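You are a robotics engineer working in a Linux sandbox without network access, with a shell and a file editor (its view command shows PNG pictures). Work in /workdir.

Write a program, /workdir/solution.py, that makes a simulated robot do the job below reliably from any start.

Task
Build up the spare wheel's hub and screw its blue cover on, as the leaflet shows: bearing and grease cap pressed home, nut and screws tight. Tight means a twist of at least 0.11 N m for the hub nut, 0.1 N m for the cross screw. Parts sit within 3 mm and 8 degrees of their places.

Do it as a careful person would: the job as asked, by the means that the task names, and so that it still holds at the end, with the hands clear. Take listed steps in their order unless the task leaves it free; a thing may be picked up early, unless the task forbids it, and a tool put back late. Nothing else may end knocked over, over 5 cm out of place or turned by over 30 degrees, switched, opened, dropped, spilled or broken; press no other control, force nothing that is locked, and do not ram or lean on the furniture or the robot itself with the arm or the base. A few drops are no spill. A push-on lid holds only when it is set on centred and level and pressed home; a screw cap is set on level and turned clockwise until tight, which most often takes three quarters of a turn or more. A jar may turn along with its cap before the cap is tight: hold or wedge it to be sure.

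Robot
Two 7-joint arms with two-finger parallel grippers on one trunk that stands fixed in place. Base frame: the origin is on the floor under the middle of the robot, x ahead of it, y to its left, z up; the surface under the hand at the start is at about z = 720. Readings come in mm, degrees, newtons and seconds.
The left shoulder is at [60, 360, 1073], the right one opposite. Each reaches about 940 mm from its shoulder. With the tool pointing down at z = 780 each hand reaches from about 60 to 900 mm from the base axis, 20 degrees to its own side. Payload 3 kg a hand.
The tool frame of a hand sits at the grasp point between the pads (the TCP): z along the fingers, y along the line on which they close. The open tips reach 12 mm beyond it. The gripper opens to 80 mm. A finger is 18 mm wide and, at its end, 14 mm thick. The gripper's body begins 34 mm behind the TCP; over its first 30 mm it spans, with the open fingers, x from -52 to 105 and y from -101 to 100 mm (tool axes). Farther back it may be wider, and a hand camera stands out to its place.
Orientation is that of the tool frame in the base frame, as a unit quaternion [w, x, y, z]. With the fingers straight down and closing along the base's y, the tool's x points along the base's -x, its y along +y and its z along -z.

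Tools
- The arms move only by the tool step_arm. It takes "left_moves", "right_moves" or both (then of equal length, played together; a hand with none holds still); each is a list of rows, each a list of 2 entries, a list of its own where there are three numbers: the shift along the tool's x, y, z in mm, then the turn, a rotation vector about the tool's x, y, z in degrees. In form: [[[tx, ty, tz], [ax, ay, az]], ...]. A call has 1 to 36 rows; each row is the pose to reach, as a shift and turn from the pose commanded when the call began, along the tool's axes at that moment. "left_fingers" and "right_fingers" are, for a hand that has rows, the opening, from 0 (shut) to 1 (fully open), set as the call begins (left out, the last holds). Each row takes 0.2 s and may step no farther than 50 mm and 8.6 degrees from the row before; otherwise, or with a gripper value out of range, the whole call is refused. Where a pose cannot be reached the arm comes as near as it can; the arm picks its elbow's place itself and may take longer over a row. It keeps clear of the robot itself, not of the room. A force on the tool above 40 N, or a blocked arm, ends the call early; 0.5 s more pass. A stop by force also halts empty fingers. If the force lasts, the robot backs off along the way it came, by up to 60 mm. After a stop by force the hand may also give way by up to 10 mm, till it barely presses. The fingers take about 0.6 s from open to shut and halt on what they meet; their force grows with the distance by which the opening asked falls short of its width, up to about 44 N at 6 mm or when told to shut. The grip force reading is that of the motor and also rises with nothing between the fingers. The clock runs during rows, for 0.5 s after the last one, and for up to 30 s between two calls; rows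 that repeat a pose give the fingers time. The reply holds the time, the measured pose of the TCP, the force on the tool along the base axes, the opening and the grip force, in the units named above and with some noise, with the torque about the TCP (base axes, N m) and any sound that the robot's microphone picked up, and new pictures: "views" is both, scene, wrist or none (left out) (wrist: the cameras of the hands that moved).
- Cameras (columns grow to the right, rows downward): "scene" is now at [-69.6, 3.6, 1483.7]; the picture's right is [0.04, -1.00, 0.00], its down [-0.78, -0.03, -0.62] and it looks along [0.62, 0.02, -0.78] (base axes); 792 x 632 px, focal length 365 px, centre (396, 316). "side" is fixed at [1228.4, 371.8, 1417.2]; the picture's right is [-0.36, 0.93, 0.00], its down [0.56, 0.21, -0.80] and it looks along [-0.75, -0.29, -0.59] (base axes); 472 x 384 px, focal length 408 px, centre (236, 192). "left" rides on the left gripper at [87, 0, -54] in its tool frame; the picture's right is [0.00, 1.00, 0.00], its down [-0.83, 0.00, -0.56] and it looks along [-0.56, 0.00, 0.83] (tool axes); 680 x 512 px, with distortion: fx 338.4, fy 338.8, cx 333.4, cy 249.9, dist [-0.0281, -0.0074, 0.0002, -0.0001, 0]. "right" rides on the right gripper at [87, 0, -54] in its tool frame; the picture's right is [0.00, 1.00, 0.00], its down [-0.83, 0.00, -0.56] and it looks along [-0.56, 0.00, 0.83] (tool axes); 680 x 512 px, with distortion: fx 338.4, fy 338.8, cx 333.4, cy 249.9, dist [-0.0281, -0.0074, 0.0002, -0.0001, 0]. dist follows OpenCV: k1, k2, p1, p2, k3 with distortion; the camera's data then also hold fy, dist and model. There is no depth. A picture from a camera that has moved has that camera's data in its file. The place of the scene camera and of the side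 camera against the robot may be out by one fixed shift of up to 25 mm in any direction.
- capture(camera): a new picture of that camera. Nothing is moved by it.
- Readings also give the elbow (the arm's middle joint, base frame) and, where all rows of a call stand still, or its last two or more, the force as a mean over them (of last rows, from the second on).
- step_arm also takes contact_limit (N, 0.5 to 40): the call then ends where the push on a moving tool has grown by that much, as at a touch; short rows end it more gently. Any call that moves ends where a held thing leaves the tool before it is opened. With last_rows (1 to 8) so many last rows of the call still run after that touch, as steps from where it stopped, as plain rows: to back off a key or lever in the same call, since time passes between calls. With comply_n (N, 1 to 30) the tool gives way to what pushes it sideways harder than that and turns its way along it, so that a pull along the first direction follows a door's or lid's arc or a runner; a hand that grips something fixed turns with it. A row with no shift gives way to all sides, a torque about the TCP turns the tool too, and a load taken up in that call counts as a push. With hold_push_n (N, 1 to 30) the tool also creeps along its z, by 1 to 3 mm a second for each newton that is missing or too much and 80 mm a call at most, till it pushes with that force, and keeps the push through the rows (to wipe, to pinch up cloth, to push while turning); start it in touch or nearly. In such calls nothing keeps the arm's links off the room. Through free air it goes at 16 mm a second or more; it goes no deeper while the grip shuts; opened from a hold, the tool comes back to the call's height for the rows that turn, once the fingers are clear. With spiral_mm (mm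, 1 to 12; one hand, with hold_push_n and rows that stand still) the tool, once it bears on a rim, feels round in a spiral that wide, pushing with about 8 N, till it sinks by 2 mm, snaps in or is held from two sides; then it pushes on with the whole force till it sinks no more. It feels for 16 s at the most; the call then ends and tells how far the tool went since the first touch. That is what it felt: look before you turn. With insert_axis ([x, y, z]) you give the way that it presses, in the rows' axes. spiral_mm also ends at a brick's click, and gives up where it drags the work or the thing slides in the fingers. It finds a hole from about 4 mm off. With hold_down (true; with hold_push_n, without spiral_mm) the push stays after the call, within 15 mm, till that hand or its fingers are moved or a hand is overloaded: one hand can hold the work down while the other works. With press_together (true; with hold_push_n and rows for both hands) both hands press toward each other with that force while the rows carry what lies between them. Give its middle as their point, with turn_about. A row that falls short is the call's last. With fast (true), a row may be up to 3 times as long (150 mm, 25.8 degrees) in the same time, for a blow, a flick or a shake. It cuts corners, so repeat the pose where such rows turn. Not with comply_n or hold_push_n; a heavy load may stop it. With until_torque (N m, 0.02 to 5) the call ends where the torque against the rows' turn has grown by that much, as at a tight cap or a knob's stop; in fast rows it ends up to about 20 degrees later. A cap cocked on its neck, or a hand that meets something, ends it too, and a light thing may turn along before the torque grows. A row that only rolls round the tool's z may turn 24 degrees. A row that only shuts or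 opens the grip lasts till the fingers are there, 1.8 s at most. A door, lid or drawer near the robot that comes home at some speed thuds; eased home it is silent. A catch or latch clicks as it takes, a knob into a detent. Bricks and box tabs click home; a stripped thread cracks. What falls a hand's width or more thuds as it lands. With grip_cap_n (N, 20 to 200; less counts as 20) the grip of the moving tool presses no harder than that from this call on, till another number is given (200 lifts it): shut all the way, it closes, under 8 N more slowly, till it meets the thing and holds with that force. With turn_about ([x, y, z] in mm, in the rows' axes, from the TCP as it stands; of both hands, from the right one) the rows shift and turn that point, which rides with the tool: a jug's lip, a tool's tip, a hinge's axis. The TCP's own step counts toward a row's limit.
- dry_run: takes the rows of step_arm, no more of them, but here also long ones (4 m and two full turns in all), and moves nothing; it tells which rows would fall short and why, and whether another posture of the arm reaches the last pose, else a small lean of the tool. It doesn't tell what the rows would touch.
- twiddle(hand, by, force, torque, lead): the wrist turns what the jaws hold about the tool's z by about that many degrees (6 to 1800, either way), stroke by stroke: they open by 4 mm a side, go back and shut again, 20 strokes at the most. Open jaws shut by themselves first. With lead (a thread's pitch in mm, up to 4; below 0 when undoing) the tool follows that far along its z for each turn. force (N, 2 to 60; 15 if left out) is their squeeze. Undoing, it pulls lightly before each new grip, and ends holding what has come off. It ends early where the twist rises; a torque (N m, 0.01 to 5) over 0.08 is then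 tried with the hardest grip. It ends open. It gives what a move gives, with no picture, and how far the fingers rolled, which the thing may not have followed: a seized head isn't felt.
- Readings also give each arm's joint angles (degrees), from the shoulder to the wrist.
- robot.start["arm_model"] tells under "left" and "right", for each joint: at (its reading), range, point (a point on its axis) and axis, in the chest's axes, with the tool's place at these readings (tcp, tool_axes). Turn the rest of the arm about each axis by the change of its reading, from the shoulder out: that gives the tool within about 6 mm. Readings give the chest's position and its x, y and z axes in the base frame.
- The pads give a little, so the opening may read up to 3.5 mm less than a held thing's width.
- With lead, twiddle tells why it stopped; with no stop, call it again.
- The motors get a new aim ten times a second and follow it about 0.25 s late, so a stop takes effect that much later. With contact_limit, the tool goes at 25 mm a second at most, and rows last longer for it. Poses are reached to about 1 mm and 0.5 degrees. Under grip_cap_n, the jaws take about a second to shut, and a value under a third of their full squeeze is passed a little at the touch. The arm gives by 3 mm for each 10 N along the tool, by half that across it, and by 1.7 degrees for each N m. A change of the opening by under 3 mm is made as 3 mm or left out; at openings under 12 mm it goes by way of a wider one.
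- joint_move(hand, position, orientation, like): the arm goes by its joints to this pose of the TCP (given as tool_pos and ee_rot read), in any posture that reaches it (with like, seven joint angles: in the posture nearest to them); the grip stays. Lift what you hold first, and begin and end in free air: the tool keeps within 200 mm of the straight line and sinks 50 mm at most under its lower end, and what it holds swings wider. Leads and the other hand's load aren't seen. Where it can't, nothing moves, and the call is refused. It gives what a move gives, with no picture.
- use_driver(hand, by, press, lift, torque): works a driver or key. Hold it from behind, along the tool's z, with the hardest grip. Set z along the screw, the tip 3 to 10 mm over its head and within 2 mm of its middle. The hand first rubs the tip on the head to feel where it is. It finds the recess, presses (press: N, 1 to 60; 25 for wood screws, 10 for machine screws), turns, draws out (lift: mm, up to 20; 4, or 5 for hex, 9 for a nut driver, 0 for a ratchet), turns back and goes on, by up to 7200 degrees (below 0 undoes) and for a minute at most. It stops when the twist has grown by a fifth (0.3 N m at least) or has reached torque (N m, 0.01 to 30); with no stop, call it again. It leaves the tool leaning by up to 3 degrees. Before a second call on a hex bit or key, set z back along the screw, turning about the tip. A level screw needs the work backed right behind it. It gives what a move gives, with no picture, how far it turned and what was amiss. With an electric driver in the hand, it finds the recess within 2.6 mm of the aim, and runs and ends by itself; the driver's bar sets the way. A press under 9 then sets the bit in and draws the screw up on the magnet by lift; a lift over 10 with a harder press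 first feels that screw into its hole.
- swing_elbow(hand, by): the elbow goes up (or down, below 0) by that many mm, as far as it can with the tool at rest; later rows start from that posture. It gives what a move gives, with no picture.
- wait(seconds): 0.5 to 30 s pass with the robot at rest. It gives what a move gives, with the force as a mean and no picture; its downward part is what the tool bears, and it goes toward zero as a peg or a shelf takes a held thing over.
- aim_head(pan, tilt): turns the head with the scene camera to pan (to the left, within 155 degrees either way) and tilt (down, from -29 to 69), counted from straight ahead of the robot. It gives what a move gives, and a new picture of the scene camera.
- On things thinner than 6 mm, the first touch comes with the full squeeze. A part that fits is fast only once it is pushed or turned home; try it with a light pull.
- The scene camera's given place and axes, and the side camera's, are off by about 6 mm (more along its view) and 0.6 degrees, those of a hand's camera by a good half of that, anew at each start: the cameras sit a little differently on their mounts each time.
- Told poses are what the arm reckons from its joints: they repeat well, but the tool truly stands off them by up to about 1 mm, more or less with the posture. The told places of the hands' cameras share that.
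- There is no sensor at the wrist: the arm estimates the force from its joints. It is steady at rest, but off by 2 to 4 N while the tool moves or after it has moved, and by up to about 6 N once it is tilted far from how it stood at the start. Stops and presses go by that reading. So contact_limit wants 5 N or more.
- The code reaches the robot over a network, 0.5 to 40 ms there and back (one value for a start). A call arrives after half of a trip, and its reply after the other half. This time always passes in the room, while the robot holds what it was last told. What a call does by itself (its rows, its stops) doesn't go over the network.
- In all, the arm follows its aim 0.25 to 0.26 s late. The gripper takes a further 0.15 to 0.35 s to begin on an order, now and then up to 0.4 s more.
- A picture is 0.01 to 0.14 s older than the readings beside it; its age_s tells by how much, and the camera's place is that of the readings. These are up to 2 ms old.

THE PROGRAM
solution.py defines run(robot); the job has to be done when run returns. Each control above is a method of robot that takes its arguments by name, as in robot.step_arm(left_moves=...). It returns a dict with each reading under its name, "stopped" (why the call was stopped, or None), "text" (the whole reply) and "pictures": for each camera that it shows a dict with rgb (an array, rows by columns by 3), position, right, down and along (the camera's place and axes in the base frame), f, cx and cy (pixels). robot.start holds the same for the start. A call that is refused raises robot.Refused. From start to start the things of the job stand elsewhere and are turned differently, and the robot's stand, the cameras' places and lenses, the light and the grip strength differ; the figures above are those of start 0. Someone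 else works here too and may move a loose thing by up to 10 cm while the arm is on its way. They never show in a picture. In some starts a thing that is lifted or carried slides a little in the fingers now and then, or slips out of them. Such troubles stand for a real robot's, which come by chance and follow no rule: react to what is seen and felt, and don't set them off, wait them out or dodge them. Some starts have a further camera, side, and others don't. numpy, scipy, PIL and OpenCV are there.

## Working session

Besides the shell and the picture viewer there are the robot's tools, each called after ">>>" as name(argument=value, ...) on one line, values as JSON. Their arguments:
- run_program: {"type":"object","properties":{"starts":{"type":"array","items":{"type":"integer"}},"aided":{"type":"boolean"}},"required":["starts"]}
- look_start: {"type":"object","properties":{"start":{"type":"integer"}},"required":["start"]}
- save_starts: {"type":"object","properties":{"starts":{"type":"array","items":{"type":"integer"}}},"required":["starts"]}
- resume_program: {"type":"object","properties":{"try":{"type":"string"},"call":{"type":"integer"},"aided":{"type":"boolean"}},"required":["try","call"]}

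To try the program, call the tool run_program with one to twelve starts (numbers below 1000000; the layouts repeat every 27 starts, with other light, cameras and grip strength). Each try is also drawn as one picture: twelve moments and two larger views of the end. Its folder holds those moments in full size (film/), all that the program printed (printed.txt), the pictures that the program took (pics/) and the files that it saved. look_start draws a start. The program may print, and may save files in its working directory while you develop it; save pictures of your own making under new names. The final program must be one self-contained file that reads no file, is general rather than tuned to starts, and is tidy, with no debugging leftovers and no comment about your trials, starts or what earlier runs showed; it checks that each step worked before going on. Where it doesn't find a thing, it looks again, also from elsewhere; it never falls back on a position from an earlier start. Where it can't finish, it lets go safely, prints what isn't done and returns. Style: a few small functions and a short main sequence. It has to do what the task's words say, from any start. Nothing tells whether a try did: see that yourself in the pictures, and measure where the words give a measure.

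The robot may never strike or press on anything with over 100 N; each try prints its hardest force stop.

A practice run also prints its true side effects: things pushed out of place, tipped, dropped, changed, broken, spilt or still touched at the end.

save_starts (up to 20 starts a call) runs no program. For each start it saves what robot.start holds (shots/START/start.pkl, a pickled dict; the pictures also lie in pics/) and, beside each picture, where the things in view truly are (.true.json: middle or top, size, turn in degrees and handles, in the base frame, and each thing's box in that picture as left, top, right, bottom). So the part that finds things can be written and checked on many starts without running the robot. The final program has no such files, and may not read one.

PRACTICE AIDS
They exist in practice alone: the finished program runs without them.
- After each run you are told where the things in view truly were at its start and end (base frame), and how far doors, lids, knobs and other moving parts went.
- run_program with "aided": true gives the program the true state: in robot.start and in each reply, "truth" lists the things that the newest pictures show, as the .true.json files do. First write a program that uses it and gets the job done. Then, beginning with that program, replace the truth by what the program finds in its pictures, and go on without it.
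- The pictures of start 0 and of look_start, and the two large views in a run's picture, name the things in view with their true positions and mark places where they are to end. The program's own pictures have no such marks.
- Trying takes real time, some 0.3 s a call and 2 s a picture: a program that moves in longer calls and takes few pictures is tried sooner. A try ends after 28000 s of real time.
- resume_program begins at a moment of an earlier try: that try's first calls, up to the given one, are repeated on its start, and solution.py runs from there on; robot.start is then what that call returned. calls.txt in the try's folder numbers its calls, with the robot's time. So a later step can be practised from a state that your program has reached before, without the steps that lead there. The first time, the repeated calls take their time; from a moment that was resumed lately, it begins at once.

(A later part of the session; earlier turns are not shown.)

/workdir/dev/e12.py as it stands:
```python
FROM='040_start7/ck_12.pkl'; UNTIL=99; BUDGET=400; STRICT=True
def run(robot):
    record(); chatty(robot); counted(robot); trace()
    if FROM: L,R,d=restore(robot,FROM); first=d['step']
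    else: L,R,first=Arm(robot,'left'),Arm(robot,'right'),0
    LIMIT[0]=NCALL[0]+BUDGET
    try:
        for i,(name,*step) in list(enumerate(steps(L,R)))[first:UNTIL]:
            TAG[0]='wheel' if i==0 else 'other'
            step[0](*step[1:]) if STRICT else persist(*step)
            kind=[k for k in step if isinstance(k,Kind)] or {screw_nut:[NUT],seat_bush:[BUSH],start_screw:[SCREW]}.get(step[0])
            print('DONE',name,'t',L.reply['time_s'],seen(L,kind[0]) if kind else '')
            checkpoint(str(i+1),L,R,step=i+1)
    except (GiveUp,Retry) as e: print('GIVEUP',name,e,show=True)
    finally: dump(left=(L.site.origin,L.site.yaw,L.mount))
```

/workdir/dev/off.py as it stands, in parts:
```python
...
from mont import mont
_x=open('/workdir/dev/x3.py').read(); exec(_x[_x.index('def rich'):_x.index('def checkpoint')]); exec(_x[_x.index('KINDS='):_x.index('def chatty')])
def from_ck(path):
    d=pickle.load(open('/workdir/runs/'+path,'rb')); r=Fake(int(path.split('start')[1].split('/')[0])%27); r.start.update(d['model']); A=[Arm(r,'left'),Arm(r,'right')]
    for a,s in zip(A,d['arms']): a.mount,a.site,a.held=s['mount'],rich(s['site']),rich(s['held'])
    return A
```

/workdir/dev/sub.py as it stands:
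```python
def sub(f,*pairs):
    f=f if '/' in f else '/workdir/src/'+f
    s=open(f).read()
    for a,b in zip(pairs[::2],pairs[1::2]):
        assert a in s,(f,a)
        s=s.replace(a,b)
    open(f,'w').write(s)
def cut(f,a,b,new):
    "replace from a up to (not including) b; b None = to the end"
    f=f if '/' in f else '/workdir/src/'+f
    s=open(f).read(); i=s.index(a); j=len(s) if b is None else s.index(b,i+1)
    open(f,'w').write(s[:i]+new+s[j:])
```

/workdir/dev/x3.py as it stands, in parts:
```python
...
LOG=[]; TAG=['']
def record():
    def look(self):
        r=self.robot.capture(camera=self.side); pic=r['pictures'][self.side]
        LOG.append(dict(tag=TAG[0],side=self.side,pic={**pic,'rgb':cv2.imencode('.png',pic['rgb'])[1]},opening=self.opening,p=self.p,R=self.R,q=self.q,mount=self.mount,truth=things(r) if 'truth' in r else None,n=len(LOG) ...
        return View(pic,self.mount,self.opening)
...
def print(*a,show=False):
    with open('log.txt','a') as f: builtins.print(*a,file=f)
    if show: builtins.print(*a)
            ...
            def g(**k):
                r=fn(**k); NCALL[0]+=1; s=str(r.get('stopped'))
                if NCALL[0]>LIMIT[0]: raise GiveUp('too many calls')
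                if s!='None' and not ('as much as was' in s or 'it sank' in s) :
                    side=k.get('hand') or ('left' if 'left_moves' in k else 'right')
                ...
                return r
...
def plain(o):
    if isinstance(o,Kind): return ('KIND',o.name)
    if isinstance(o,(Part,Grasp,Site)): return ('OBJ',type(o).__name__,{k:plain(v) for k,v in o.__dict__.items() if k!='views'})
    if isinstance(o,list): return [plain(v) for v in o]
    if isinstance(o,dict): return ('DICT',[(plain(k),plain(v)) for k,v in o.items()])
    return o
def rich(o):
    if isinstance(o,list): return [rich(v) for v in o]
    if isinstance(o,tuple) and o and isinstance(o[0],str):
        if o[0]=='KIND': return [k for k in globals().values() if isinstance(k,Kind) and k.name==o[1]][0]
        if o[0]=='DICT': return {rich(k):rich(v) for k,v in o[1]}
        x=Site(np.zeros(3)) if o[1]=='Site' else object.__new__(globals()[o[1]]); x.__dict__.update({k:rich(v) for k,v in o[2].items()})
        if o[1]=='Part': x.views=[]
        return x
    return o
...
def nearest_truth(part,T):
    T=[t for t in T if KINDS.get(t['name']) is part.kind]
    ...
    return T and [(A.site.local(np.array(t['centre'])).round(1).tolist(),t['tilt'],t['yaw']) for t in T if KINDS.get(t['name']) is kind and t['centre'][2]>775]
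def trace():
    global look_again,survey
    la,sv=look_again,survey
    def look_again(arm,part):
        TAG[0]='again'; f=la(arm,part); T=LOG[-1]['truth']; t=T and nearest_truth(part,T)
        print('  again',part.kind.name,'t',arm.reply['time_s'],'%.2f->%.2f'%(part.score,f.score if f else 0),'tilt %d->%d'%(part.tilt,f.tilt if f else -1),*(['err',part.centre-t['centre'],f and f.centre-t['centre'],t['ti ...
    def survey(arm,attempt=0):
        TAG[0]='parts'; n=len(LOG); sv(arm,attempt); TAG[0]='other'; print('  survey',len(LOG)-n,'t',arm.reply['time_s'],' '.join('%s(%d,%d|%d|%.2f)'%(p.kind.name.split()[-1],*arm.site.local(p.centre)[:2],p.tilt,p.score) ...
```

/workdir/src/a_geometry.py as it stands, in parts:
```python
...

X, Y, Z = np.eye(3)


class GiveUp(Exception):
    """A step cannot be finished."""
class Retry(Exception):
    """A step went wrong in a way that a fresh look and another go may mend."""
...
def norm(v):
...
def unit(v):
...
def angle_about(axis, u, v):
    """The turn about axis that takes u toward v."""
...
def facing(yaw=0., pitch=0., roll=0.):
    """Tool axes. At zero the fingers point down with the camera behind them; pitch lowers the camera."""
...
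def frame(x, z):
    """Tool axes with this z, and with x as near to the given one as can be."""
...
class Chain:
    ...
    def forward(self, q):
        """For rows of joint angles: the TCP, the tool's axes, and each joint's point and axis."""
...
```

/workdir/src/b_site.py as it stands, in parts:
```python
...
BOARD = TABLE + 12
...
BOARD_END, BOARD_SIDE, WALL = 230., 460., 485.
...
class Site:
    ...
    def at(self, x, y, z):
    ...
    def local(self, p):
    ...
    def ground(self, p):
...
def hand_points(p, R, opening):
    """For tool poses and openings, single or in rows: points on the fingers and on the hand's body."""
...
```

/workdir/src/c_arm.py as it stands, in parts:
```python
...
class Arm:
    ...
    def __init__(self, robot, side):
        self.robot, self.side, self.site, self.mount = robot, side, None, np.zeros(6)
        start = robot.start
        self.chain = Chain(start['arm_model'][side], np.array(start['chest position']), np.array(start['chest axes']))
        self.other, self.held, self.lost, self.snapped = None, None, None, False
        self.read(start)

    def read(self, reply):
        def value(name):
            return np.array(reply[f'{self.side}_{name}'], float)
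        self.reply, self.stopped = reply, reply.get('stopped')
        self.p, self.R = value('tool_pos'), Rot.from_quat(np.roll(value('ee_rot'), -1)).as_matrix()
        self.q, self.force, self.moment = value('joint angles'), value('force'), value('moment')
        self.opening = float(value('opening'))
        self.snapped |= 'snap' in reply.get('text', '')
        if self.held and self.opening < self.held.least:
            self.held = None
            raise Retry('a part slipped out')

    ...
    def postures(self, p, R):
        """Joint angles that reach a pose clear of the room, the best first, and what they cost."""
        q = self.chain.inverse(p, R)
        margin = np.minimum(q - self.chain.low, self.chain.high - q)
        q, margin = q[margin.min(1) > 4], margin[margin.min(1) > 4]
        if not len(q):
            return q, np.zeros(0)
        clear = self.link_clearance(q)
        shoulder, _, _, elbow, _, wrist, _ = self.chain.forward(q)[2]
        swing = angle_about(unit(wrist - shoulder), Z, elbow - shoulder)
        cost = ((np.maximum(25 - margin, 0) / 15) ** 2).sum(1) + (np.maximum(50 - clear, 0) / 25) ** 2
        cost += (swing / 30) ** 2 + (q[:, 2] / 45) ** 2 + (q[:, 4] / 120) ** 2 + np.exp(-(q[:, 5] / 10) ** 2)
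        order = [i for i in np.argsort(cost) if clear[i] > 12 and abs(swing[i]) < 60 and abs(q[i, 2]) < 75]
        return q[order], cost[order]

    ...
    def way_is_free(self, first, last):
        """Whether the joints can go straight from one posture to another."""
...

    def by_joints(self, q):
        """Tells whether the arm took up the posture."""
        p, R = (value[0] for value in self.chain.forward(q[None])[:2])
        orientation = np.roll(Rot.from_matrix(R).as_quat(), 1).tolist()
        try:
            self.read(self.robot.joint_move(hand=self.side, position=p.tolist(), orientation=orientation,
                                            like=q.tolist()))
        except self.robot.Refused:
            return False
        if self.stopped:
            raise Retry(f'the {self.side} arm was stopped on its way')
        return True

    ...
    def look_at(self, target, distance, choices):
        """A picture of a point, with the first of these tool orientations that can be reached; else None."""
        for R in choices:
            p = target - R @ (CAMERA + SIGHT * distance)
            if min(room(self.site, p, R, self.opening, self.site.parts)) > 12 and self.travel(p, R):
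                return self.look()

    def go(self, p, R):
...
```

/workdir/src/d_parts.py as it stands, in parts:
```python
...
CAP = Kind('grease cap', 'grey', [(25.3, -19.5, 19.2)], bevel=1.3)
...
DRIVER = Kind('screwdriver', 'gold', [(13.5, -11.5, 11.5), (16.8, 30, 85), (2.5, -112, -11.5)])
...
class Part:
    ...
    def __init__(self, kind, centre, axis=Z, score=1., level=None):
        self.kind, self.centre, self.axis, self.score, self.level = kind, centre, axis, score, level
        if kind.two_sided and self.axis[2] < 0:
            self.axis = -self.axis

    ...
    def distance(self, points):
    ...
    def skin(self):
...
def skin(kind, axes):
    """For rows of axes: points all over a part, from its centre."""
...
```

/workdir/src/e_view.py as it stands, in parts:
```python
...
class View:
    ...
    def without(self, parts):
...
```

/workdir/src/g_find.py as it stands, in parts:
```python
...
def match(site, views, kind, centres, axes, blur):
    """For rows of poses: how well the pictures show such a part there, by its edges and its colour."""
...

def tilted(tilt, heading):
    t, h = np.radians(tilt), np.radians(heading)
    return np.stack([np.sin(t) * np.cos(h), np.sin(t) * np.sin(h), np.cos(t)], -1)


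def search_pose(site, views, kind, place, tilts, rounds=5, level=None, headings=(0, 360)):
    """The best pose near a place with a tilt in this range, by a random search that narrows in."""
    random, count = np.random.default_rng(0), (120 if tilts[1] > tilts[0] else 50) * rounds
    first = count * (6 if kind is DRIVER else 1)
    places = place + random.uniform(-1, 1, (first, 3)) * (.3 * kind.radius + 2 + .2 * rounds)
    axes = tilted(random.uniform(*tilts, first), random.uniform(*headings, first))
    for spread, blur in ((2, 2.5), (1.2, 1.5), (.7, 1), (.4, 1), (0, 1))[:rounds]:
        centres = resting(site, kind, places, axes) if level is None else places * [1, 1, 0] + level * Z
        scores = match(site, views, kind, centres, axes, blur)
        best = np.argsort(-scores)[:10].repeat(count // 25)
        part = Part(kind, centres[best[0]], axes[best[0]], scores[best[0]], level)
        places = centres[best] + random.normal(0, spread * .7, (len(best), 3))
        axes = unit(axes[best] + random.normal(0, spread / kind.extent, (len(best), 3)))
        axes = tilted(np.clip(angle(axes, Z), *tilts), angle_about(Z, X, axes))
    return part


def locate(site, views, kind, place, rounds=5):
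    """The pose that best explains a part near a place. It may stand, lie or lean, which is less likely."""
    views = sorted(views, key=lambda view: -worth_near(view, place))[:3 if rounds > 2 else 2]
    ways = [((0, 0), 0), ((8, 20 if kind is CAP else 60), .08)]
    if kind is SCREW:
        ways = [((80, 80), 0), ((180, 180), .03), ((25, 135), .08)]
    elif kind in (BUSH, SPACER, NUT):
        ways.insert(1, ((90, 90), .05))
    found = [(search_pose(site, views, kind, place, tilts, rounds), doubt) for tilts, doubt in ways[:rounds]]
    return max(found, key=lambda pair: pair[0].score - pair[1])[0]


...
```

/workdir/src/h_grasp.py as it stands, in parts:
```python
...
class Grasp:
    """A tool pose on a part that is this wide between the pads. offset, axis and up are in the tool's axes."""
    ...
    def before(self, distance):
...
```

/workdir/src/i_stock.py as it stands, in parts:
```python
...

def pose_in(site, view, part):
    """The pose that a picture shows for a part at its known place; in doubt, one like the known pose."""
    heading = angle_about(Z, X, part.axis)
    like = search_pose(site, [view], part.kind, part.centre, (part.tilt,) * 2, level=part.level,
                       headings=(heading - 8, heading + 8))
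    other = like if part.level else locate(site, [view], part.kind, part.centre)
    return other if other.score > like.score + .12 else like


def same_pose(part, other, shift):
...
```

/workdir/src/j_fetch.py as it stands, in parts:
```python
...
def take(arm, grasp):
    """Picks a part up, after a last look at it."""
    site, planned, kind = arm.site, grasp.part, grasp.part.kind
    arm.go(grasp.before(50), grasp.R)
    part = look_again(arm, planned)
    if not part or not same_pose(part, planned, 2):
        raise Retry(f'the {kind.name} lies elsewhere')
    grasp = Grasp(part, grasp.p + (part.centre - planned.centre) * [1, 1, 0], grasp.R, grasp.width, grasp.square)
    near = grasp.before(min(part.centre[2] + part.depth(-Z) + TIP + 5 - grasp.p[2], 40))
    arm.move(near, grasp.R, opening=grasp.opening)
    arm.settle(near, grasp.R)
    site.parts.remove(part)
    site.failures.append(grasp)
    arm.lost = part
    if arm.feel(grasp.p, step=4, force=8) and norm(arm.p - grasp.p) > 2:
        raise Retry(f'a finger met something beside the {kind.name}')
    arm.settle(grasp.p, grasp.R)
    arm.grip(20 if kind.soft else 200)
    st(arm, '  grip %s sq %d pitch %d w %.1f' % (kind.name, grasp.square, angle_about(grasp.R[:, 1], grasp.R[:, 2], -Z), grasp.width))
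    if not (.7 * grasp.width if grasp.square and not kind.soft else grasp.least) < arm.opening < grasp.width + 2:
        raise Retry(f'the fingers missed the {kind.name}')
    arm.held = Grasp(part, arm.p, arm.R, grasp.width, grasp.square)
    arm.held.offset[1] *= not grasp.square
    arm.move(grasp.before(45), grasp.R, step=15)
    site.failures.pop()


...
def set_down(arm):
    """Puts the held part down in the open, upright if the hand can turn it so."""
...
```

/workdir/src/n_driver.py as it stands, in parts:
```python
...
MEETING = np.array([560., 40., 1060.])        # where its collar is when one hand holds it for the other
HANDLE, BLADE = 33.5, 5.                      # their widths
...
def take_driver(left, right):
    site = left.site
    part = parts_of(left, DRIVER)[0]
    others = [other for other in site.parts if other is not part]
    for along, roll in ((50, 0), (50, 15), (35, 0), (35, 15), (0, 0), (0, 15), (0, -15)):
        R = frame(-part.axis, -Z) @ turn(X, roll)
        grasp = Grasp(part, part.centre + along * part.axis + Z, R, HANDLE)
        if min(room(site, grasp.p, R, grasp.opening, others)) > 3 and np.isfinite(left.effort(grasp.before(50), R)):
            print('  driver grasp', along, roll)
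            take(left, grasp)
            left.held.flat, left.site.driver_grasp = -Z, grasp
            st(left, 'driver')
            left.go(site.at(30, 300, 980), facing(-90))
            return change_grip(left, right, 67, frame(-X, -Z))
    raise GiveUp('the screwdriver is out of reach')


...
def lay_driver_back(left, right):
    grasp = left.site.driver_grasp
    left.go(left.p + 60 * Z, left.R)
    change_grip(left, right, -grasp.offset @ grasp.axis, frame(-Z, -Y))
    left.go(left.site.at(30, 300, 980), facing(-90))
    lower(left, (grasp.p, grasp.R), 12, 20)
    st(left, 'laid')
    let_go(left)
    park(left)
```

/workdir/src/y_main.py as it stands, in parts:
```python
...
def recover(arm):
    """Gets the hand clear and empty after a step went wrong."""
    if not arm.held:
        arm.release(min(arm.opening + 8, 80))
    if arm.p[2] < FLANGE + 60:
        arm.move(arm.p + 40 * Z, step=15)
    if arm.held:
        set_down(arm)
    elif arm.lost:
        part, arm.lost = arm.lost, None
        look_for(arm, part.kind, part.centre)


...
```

View /workdir/v/a.png

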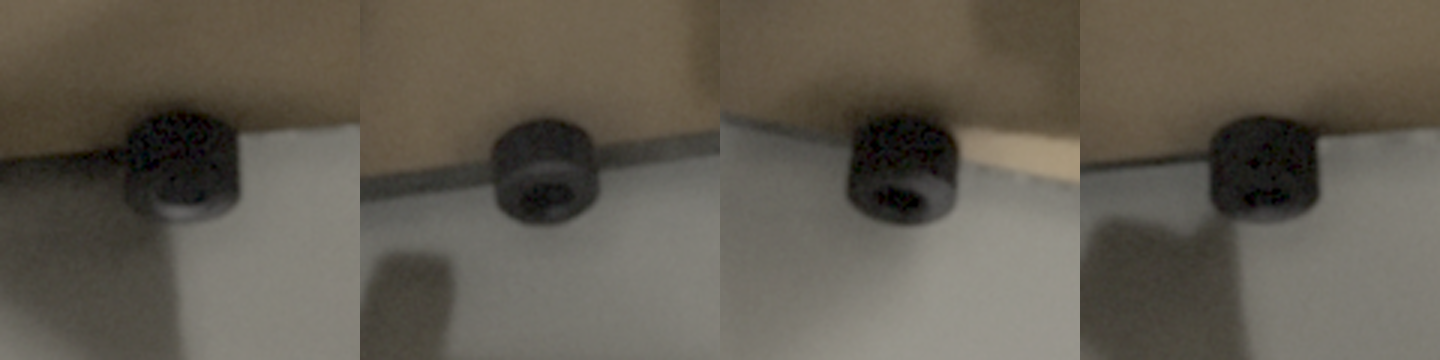

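```bash
cd /workdir; cat > /tmp/ed.py <<'EOF'
exec(open('/workdir/dev/sub.py').read())
cut('c_arm.py','    def by_joints(','    def look(self)','''    def pose_at(self, q):
        return tuple(value[0] for value in self.chain.forward(q[None])[:2])

    def by_joints(self, q):
        """Tells whether the arm took up the posture."""
        (p, R), last = self.pose_at(q), self.q
        orientation = np.roll(Rot.from_matrix(R).as_quat(), 1).tolist()
        try:
            self.read(self.robot.joint_move(hand=self.side, position=p.tolist(), orientation=orientation,
                                            like=q.tolist()))
        except self.robot.Refused:
            return False
        if self.stopped:
            raise Retry(f'the {self.side} arm was stopped on its way')
        self.trail = self.trail[-2:] + [last]
        return True

    def detours(self, goal, count):
        """Postures to pass through: recent ones, some high over the work, and some near both ends of the way."""
        yield from self.trail
        for y in (60, 260) if self.side == 'left' else (-260, -60):
            for yaw in (-140, -70, 0, 70, 140):
                yield from self.postures(self.site.at(40, y, 1010), facing(yaw))[0][:1]
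        for q, other in ((self.q, goal), (goal, self.q)):
            p, R = self.pose_at(q)
            near = [(p + rise * Z - back * Y, R, q) for rise, back in ((40, 0), (90, 40), (170, 130))]
            for share in RANDOM.uniform(0, 1, count):
                lean = Rot.from_rotvec(RANDOM.normal(0, (15, 15, 40)) * share, degrees=True).as_matrix()
                shift = RANDOM.uniform((-80, -200, 0), (200, 40, 160)) * share + 15 * Z
                near.append((p + shift, lean @ R, q + share * RANDOM.uniform() * (other - q)))
            for p, R, like in near:
                yield from sorted(self.postures(p, R)[0], key=lambda option: norm(option - like))[:1]

    def route(self, goals, barred, count):
        """The shortest free chain of postures to one of the goals, without the barred moves; None if there is none."""
        def free(first, last):
            return not any(norm(first - a) + norm(last - b) < 8 for a, b in barred) and self.way_is_free(first, last)
        if free(self.q, goals[0]):
            return goals[:1]
        nodes, heap, reached = [*goals, self.q, *self.detours(goals[0], count)], [(0, [len(goals)])], set()
        while heap:
            cost, path = heappop(heap)
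            last = path[-1]
            if last in reached or len(path) > 1 and not free(nodes[path[-2]], nodes[last]):
                continue
            if last < len(goals):
                return [nodes[i] for i in path[1:]]
            reached.add(last)
            for i in set(range(len(nodes))) - reached:
                length = np.abs(nodes[i] - nodes[last]).max()
                length += length ** 2 * len(barred) / 200 + (40 * i if i < len(goals) else 0)
                heappush(heap, (cost + 40 + length, path + [i]))

    def travel(self, p, R, tries=3):
        """Goes through free air to a pose, in a good posture. Tells whether it got there."""
        if self.site.distance(hand_points(p, R, self.opening)).min() < 1:
            return False
        goals, barred, count = self.postures(p, R)[0][:31:6], [], 0
        while len(goals) and len(barred) < 10 * tries and count < 15 * tries:
            route = self.route(goals, barred, count)
            if route is None:
                count += 15
                continue
            refused = next((q for q in route if not self.by_joints(q)), None)
            if refused is None:
                return True
            barred.append((self.q, refused))
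            count = max(count, 15 * (len(barred) > 2))
        return False

''')
sub('c_arm.py',"        self.read(start)\n","        self.trail = []\n        self.read(start)\n",
"+ np.exp(-(q[:, 5] / 10) ** 2)","+ 3 * np.clip(1 - q[:, 5] / 10, 0, 1)",
"self.travel(p, R):\n                return self.look()","self.travel(p, R, tries=2):\n                return self.look()",
"        if self.held and self.opening < self.held.least:","        if self.held and (self.opening < self.held.least or 'left the tool' in str(self.stopped)):")
sub('a_geometry.py',"X, Y, Z = np.eye(3)\n","X, Y, Z = np.eye(3)\nRANDOM = np.random.default_rng(0)\n")
cut('i_stock.py','def pose_in(',None,'''def still_there(arm, part):
    """Checks a part from where the hand is. In doubt it is looked for anew, and then trusted more."""
    site, heading = arm.site, angle_about(Z, X, part.axis)
    view = arm.look().without([other for other in site.parts if other is not part])
    like = search_pose(site, [view], part.kind, part.centre, (part.tilt,) * 2, level=part.level,
                       headings=(heading - 8, heading + 8))
    sight = unit(part.centre - view.eye)
    shift = np.cross(sight, np.cross(like.centre - part.centre, sight)) * [1, 1, 0]
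    rival = 0 if part.level or part.doubts or sight[2] > -.6 else locate(site, [view], part.kind, part.centre).score - .12
    part.check = (like.score, rival, shift)
    if like.score > max(.6 * min(part.score, 1.2) / (1 + part.doubts), rival) and norm(shift) < 2.5 + part.doubts:
        part.centre = part.centre + .4 * shift
        return True
    site.parts.remove(part)
    for found in look_for(arm, part.kind, part.centre):
        found.doubts = part.doubts + 1 if norm(found.centre - part.centre) < 10 else 0
    return False
''')
sub('d_parts.py',"        if kind.two_sided and","        self.doubts = 0\n        if kind.two_sided and")
sub('j_fetch.py',"""    site, planned, kind = arm.site, grasp.part, grasp.part.kind
    arm.go(grasp.before(50), grasp.R)
    part = look_again(arm, planned)
    if not part or not same_pose(part, planned, 2):
        raise Retry(f'the {kind.name} lies elsewhere')
    grasp = Grasp(part, grasp.p + (part.centre - planned.centre) * [1, 1, 0], grasp.R, grasp.width, grasp.square)
""","""    site, part, kind = arm.site, grasp.part, grasp.part.kind
    site.failures.append(grasp)
    arm.go(grasp.before(50), grasp.R)
    site.failures.pop()
    if not still_there(arm, part):
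        raise Retry(f'the {kind.name} lies elsewhere')
    grasp.p = part.centre - grasp.R @ grasp.offset
""")
sub('g_find.py',"""        scores = match(site, views, kind, centres, axes, blur)
""","""        scores = match(site, views, kind, centres, axes, blur)
        if tilts[1] > tilts[0] and level is None:
            scores -= .02 * np.minimum(unsupported(site, kind, centres, axes), 7)
""","def tilted(",'''def unsupported(site, kind, centres, axes):
    """For rows of leaning poses: the gap to a second support, which is the other floor or the wall."""
    points = centres[:, None] + skin(kind, axes)
    heights, on_board = points[..., 2] - site.ground(points), site.ground(points) == BOARD
    gaps = np.maximum(np.where(on_board, heights, 9).min(1), np.where(on_board, 9, heights).min(1))
    return np.minimum(gaps, np.abs(WALL - site.local(points)[..., 1].max(1)))


def tilted(''',"((8, 20 if kind is CAP else 60), .08)","((8, 20 if kind is CAP else 60), .04)","((25, 135), .08)","((25, 135), .04)")
sub('n_driver.py',"            left.go(site.at(30, 300, 980), facing(-90))\n","","    left.go(left.site.at(30, 300, 980), facing(-90))\n","")
sub('y_main.py',"    if arm.held:\n        set_down(arm)","    if arm.held and arm.held.part.kind is DRIVER:\n        raise GiveUp('driver trouble')\n    if arm.held:\n        set_down(arm)")
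s=open('/workdir/dev/x3.py').read(); i=s.index('def trace():')
open('/workdir/dev/x3.py','w').write(s[:i]+'''def trace():
    global still_there,survey,look_for
    la,sv,lf=still_there,survey,look_for
    def err(p):
        T=[t for l in LOG[-3:] for t in l['truth'] or []]; t=T and nearest_truth(p,T)
        return '%s(%d,%d|%d|%.2f)'%(p.kind.name.split()[-1],*SITE[0].local(p.centre)[:2],p.tilt,p.score)+(' err %s/%d'%((p.centre-t['centre']).round(1),t['tilt']) if t else '')
    def still_there(arm,part):
        SITE[0]=arm.site; TAG[0]='again'; f=la(arm,part); TAG[0]='other'
        print('  again t',arm.reply['time_s'],f,err(part),'%.2f %.2f'%part.check[:2],part.check[2][:2].round(1)); return f
    def look_for(arm,kind,place,*a):
        SITE[0]=arm.site; TAG[0]='for'; f=lf(arm,kind,place,*a); TAG[0]='other'; print('  look_for',kind.name,arm.site.local(place).round(),[err(p) for p in f]); return f
    def survey(arm,attempt=0):
        TAG[0]='parts'; n=len(LOG); sv(arm,attempt); TAG[0]='other'; print('  survey',len(LOG)-n,'t',arm.reply['time_s'],' '.join('%s(%d,%d|%d|%.2f)'%(p.kind.name.split()[-1],*arm.site.local(p.centre)[:2],p.tilt,p.score) for p in arm.site.parts))
SITE=[None]
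''')
sub('/workdir/dev/x3.py',"        if o[1]=='Part': x.views=[]\n","        if o[1]=='Part': x.doubts=getattr(x,'doubts',0)\n","if k!='views'","if k not in ('views','check')")
EOF
python /tmp/ed.py; cat > dev/p4.py <<'EOF'
exec(open('/workdir/dev/off.py').read())
def sim(L):
    def bj(q): print('     ->',q.round(),L.pose_at(q)[0].round()); L.trail=L.trail[-2:]+[L.q]; L.q=q; L.p,L.R=L.pose_at(q); return True
    L.by_joints=bj
for k,ck in ((0,4),(23,4),(9,4),(20,4)):
    L,R=from_ck('049_start%d/ck_%d.pkl'%(k,ck)); S=L.site; part=[p for p in S.parts if p.kind is DRIVER][0]
    L.q=L.postures(S.at(0,0,860),facing(0))[0][0]; sim(L); t0=time.time()
    Rr=frame(-part.axis,-Z); g=Grasp(part,part.centre+50*part.axis+Z,Rr,HANDLE)
    print(k,L.travel(g.before(50),Rr),time.time()-t0); S.parts.remove(part); L.held=g; L.opening=32
    up=frame(Y,Z)@frame(-Z,g.axis).T
    print(k,L.travel(MEETING-up@g.offset,up),time.time()-t0)
EOF
python dev/p4.py
```

```text
     -> [  7. -18.  -2. 147.  -1.  50.   6.] [ 478.  325. 1010.]
     -> [ 63.  -5. -57. 167.  33.  21. -96.] [373. 314. 830.]
     -> [  87.   11.  -62.  170.   64.   11. -128.] [338. 327. 798.]
0 True 3.7819511890411377
     -> [  40.   10.  -18.  152.  153.  -23. -173.] [316. 347. 842.]
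     -> [ 20. -13.   1. 161.  52.   4. -56.] [485. 255. 960.]
     -> [  41.    6.  -27.  127.   99.   79. -132.] [ 560.   41. 1110.]
0 True 13.379516839981079
     -> [ -4.  -9.   2. 139.   0.  50.  -2.] [ 527.  374. 1010.]
     -> [-51.  10.  38. 165. -39.   9. -65.] [387. 375. 798.]
23 True 0.2892754077911377
     -> [ -3. -29.  24. 162.  16.  46. -83.] [387. 245. 968.]
     -> [  48.    6.  -34.  127.  100.   80. -132.] [ 560.   41. 1110.]
23 True 1.0932250022888184
     -> [ 21.  -8. -23. 152. -30.  48. -48.] [445. 413. 919.]
     -> [  54.   22.  -69.  152. -133.  -29.   32.] [337. 377. 838.]
     -> [  25.   20.  -38.  149. -139.  -19.   38.] [337. 377. 798.]
9 True 4.900527000427246
     -> [  44.   10.  -58.  153. -156.  -23.   68.] [312. 384. 848.]
     -> [ 67. -21. -71. 157. -45.  30. -71.] [466. 341. 909.]
     -> [  56.    7.  -42.  127.  101.   81. -132.] [ 560.   41. 1110.]
9 True 21.146913766860962
     -> [ 20.  -1. -16. 129.  -0.  52.   4.] [ 578.  325. 1010.]
     -> [  6.  11.  -1. 159.   1.  10. -86.] [438. 328. 798.]
20 True 0.21961641311645508
     -> [ 11.   2.  -6. 160.   1.  18. -86.] [438. 328. 838.]
     -> [-25.  -1.  29. 129.   0.  52. -66.] [ 578.  325. 1010.]
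     -> [  55.    7.  -41.  127.  101.   81. -132.] [ 560.   41. 1110.]
20 True 1.4551615715026855
```

```bash
cd /workdir; wc -l src/*.py dev/x3.py dev/e12.py dev/e14.py; cat dev/mk.sh; cat dev/lg.sh
```

```text
  138 src/a_geometry.py
   72 src/b_site.py
  200 src/c_arm.py
  103 src/d_parts.py
  142 src/e_view.py
   66 src/f_wheel.py
  221 src/g_find.py
  106 src/h_grasp.py
   66 src/i_stock.py
  151 src/j_fetch.py
   79 src/k_hub.py
   88 src/l_cover.py
   17 src/m_screws.py
  135 src/n_driver.py
   86 src/o_rake.py
   57 src/y_main.py
   99 dev/x3.py
   15 dev/e12.py
   28 dev/e14.py
 1869 total
#!/bin/bash
# mk.sh extra files... : src modules + extras -> solution.py
cd /workdir; cat $(ls src/[a-y]*.py) "$@" > solution.py; python -m py_compile solution.py && wc -l solution.py
#!/bin/bash
# lg.sh run width starts... : the logs without the routine lines
r=$1; w=$2; shift; shift
for k in "$@"; do echo "== $k"; grep -v -E "^CHECK|leaflet|survey|DONE wheel" runs/${r}_start$k/log.txt | sed -E 's/ F \[[^]]*\] M \[[^]]*\]//; s/ +/ /g' | cut -c1-$w | uniq -c | sed -E 's/^ +1 //; s/^ +//'; done
```

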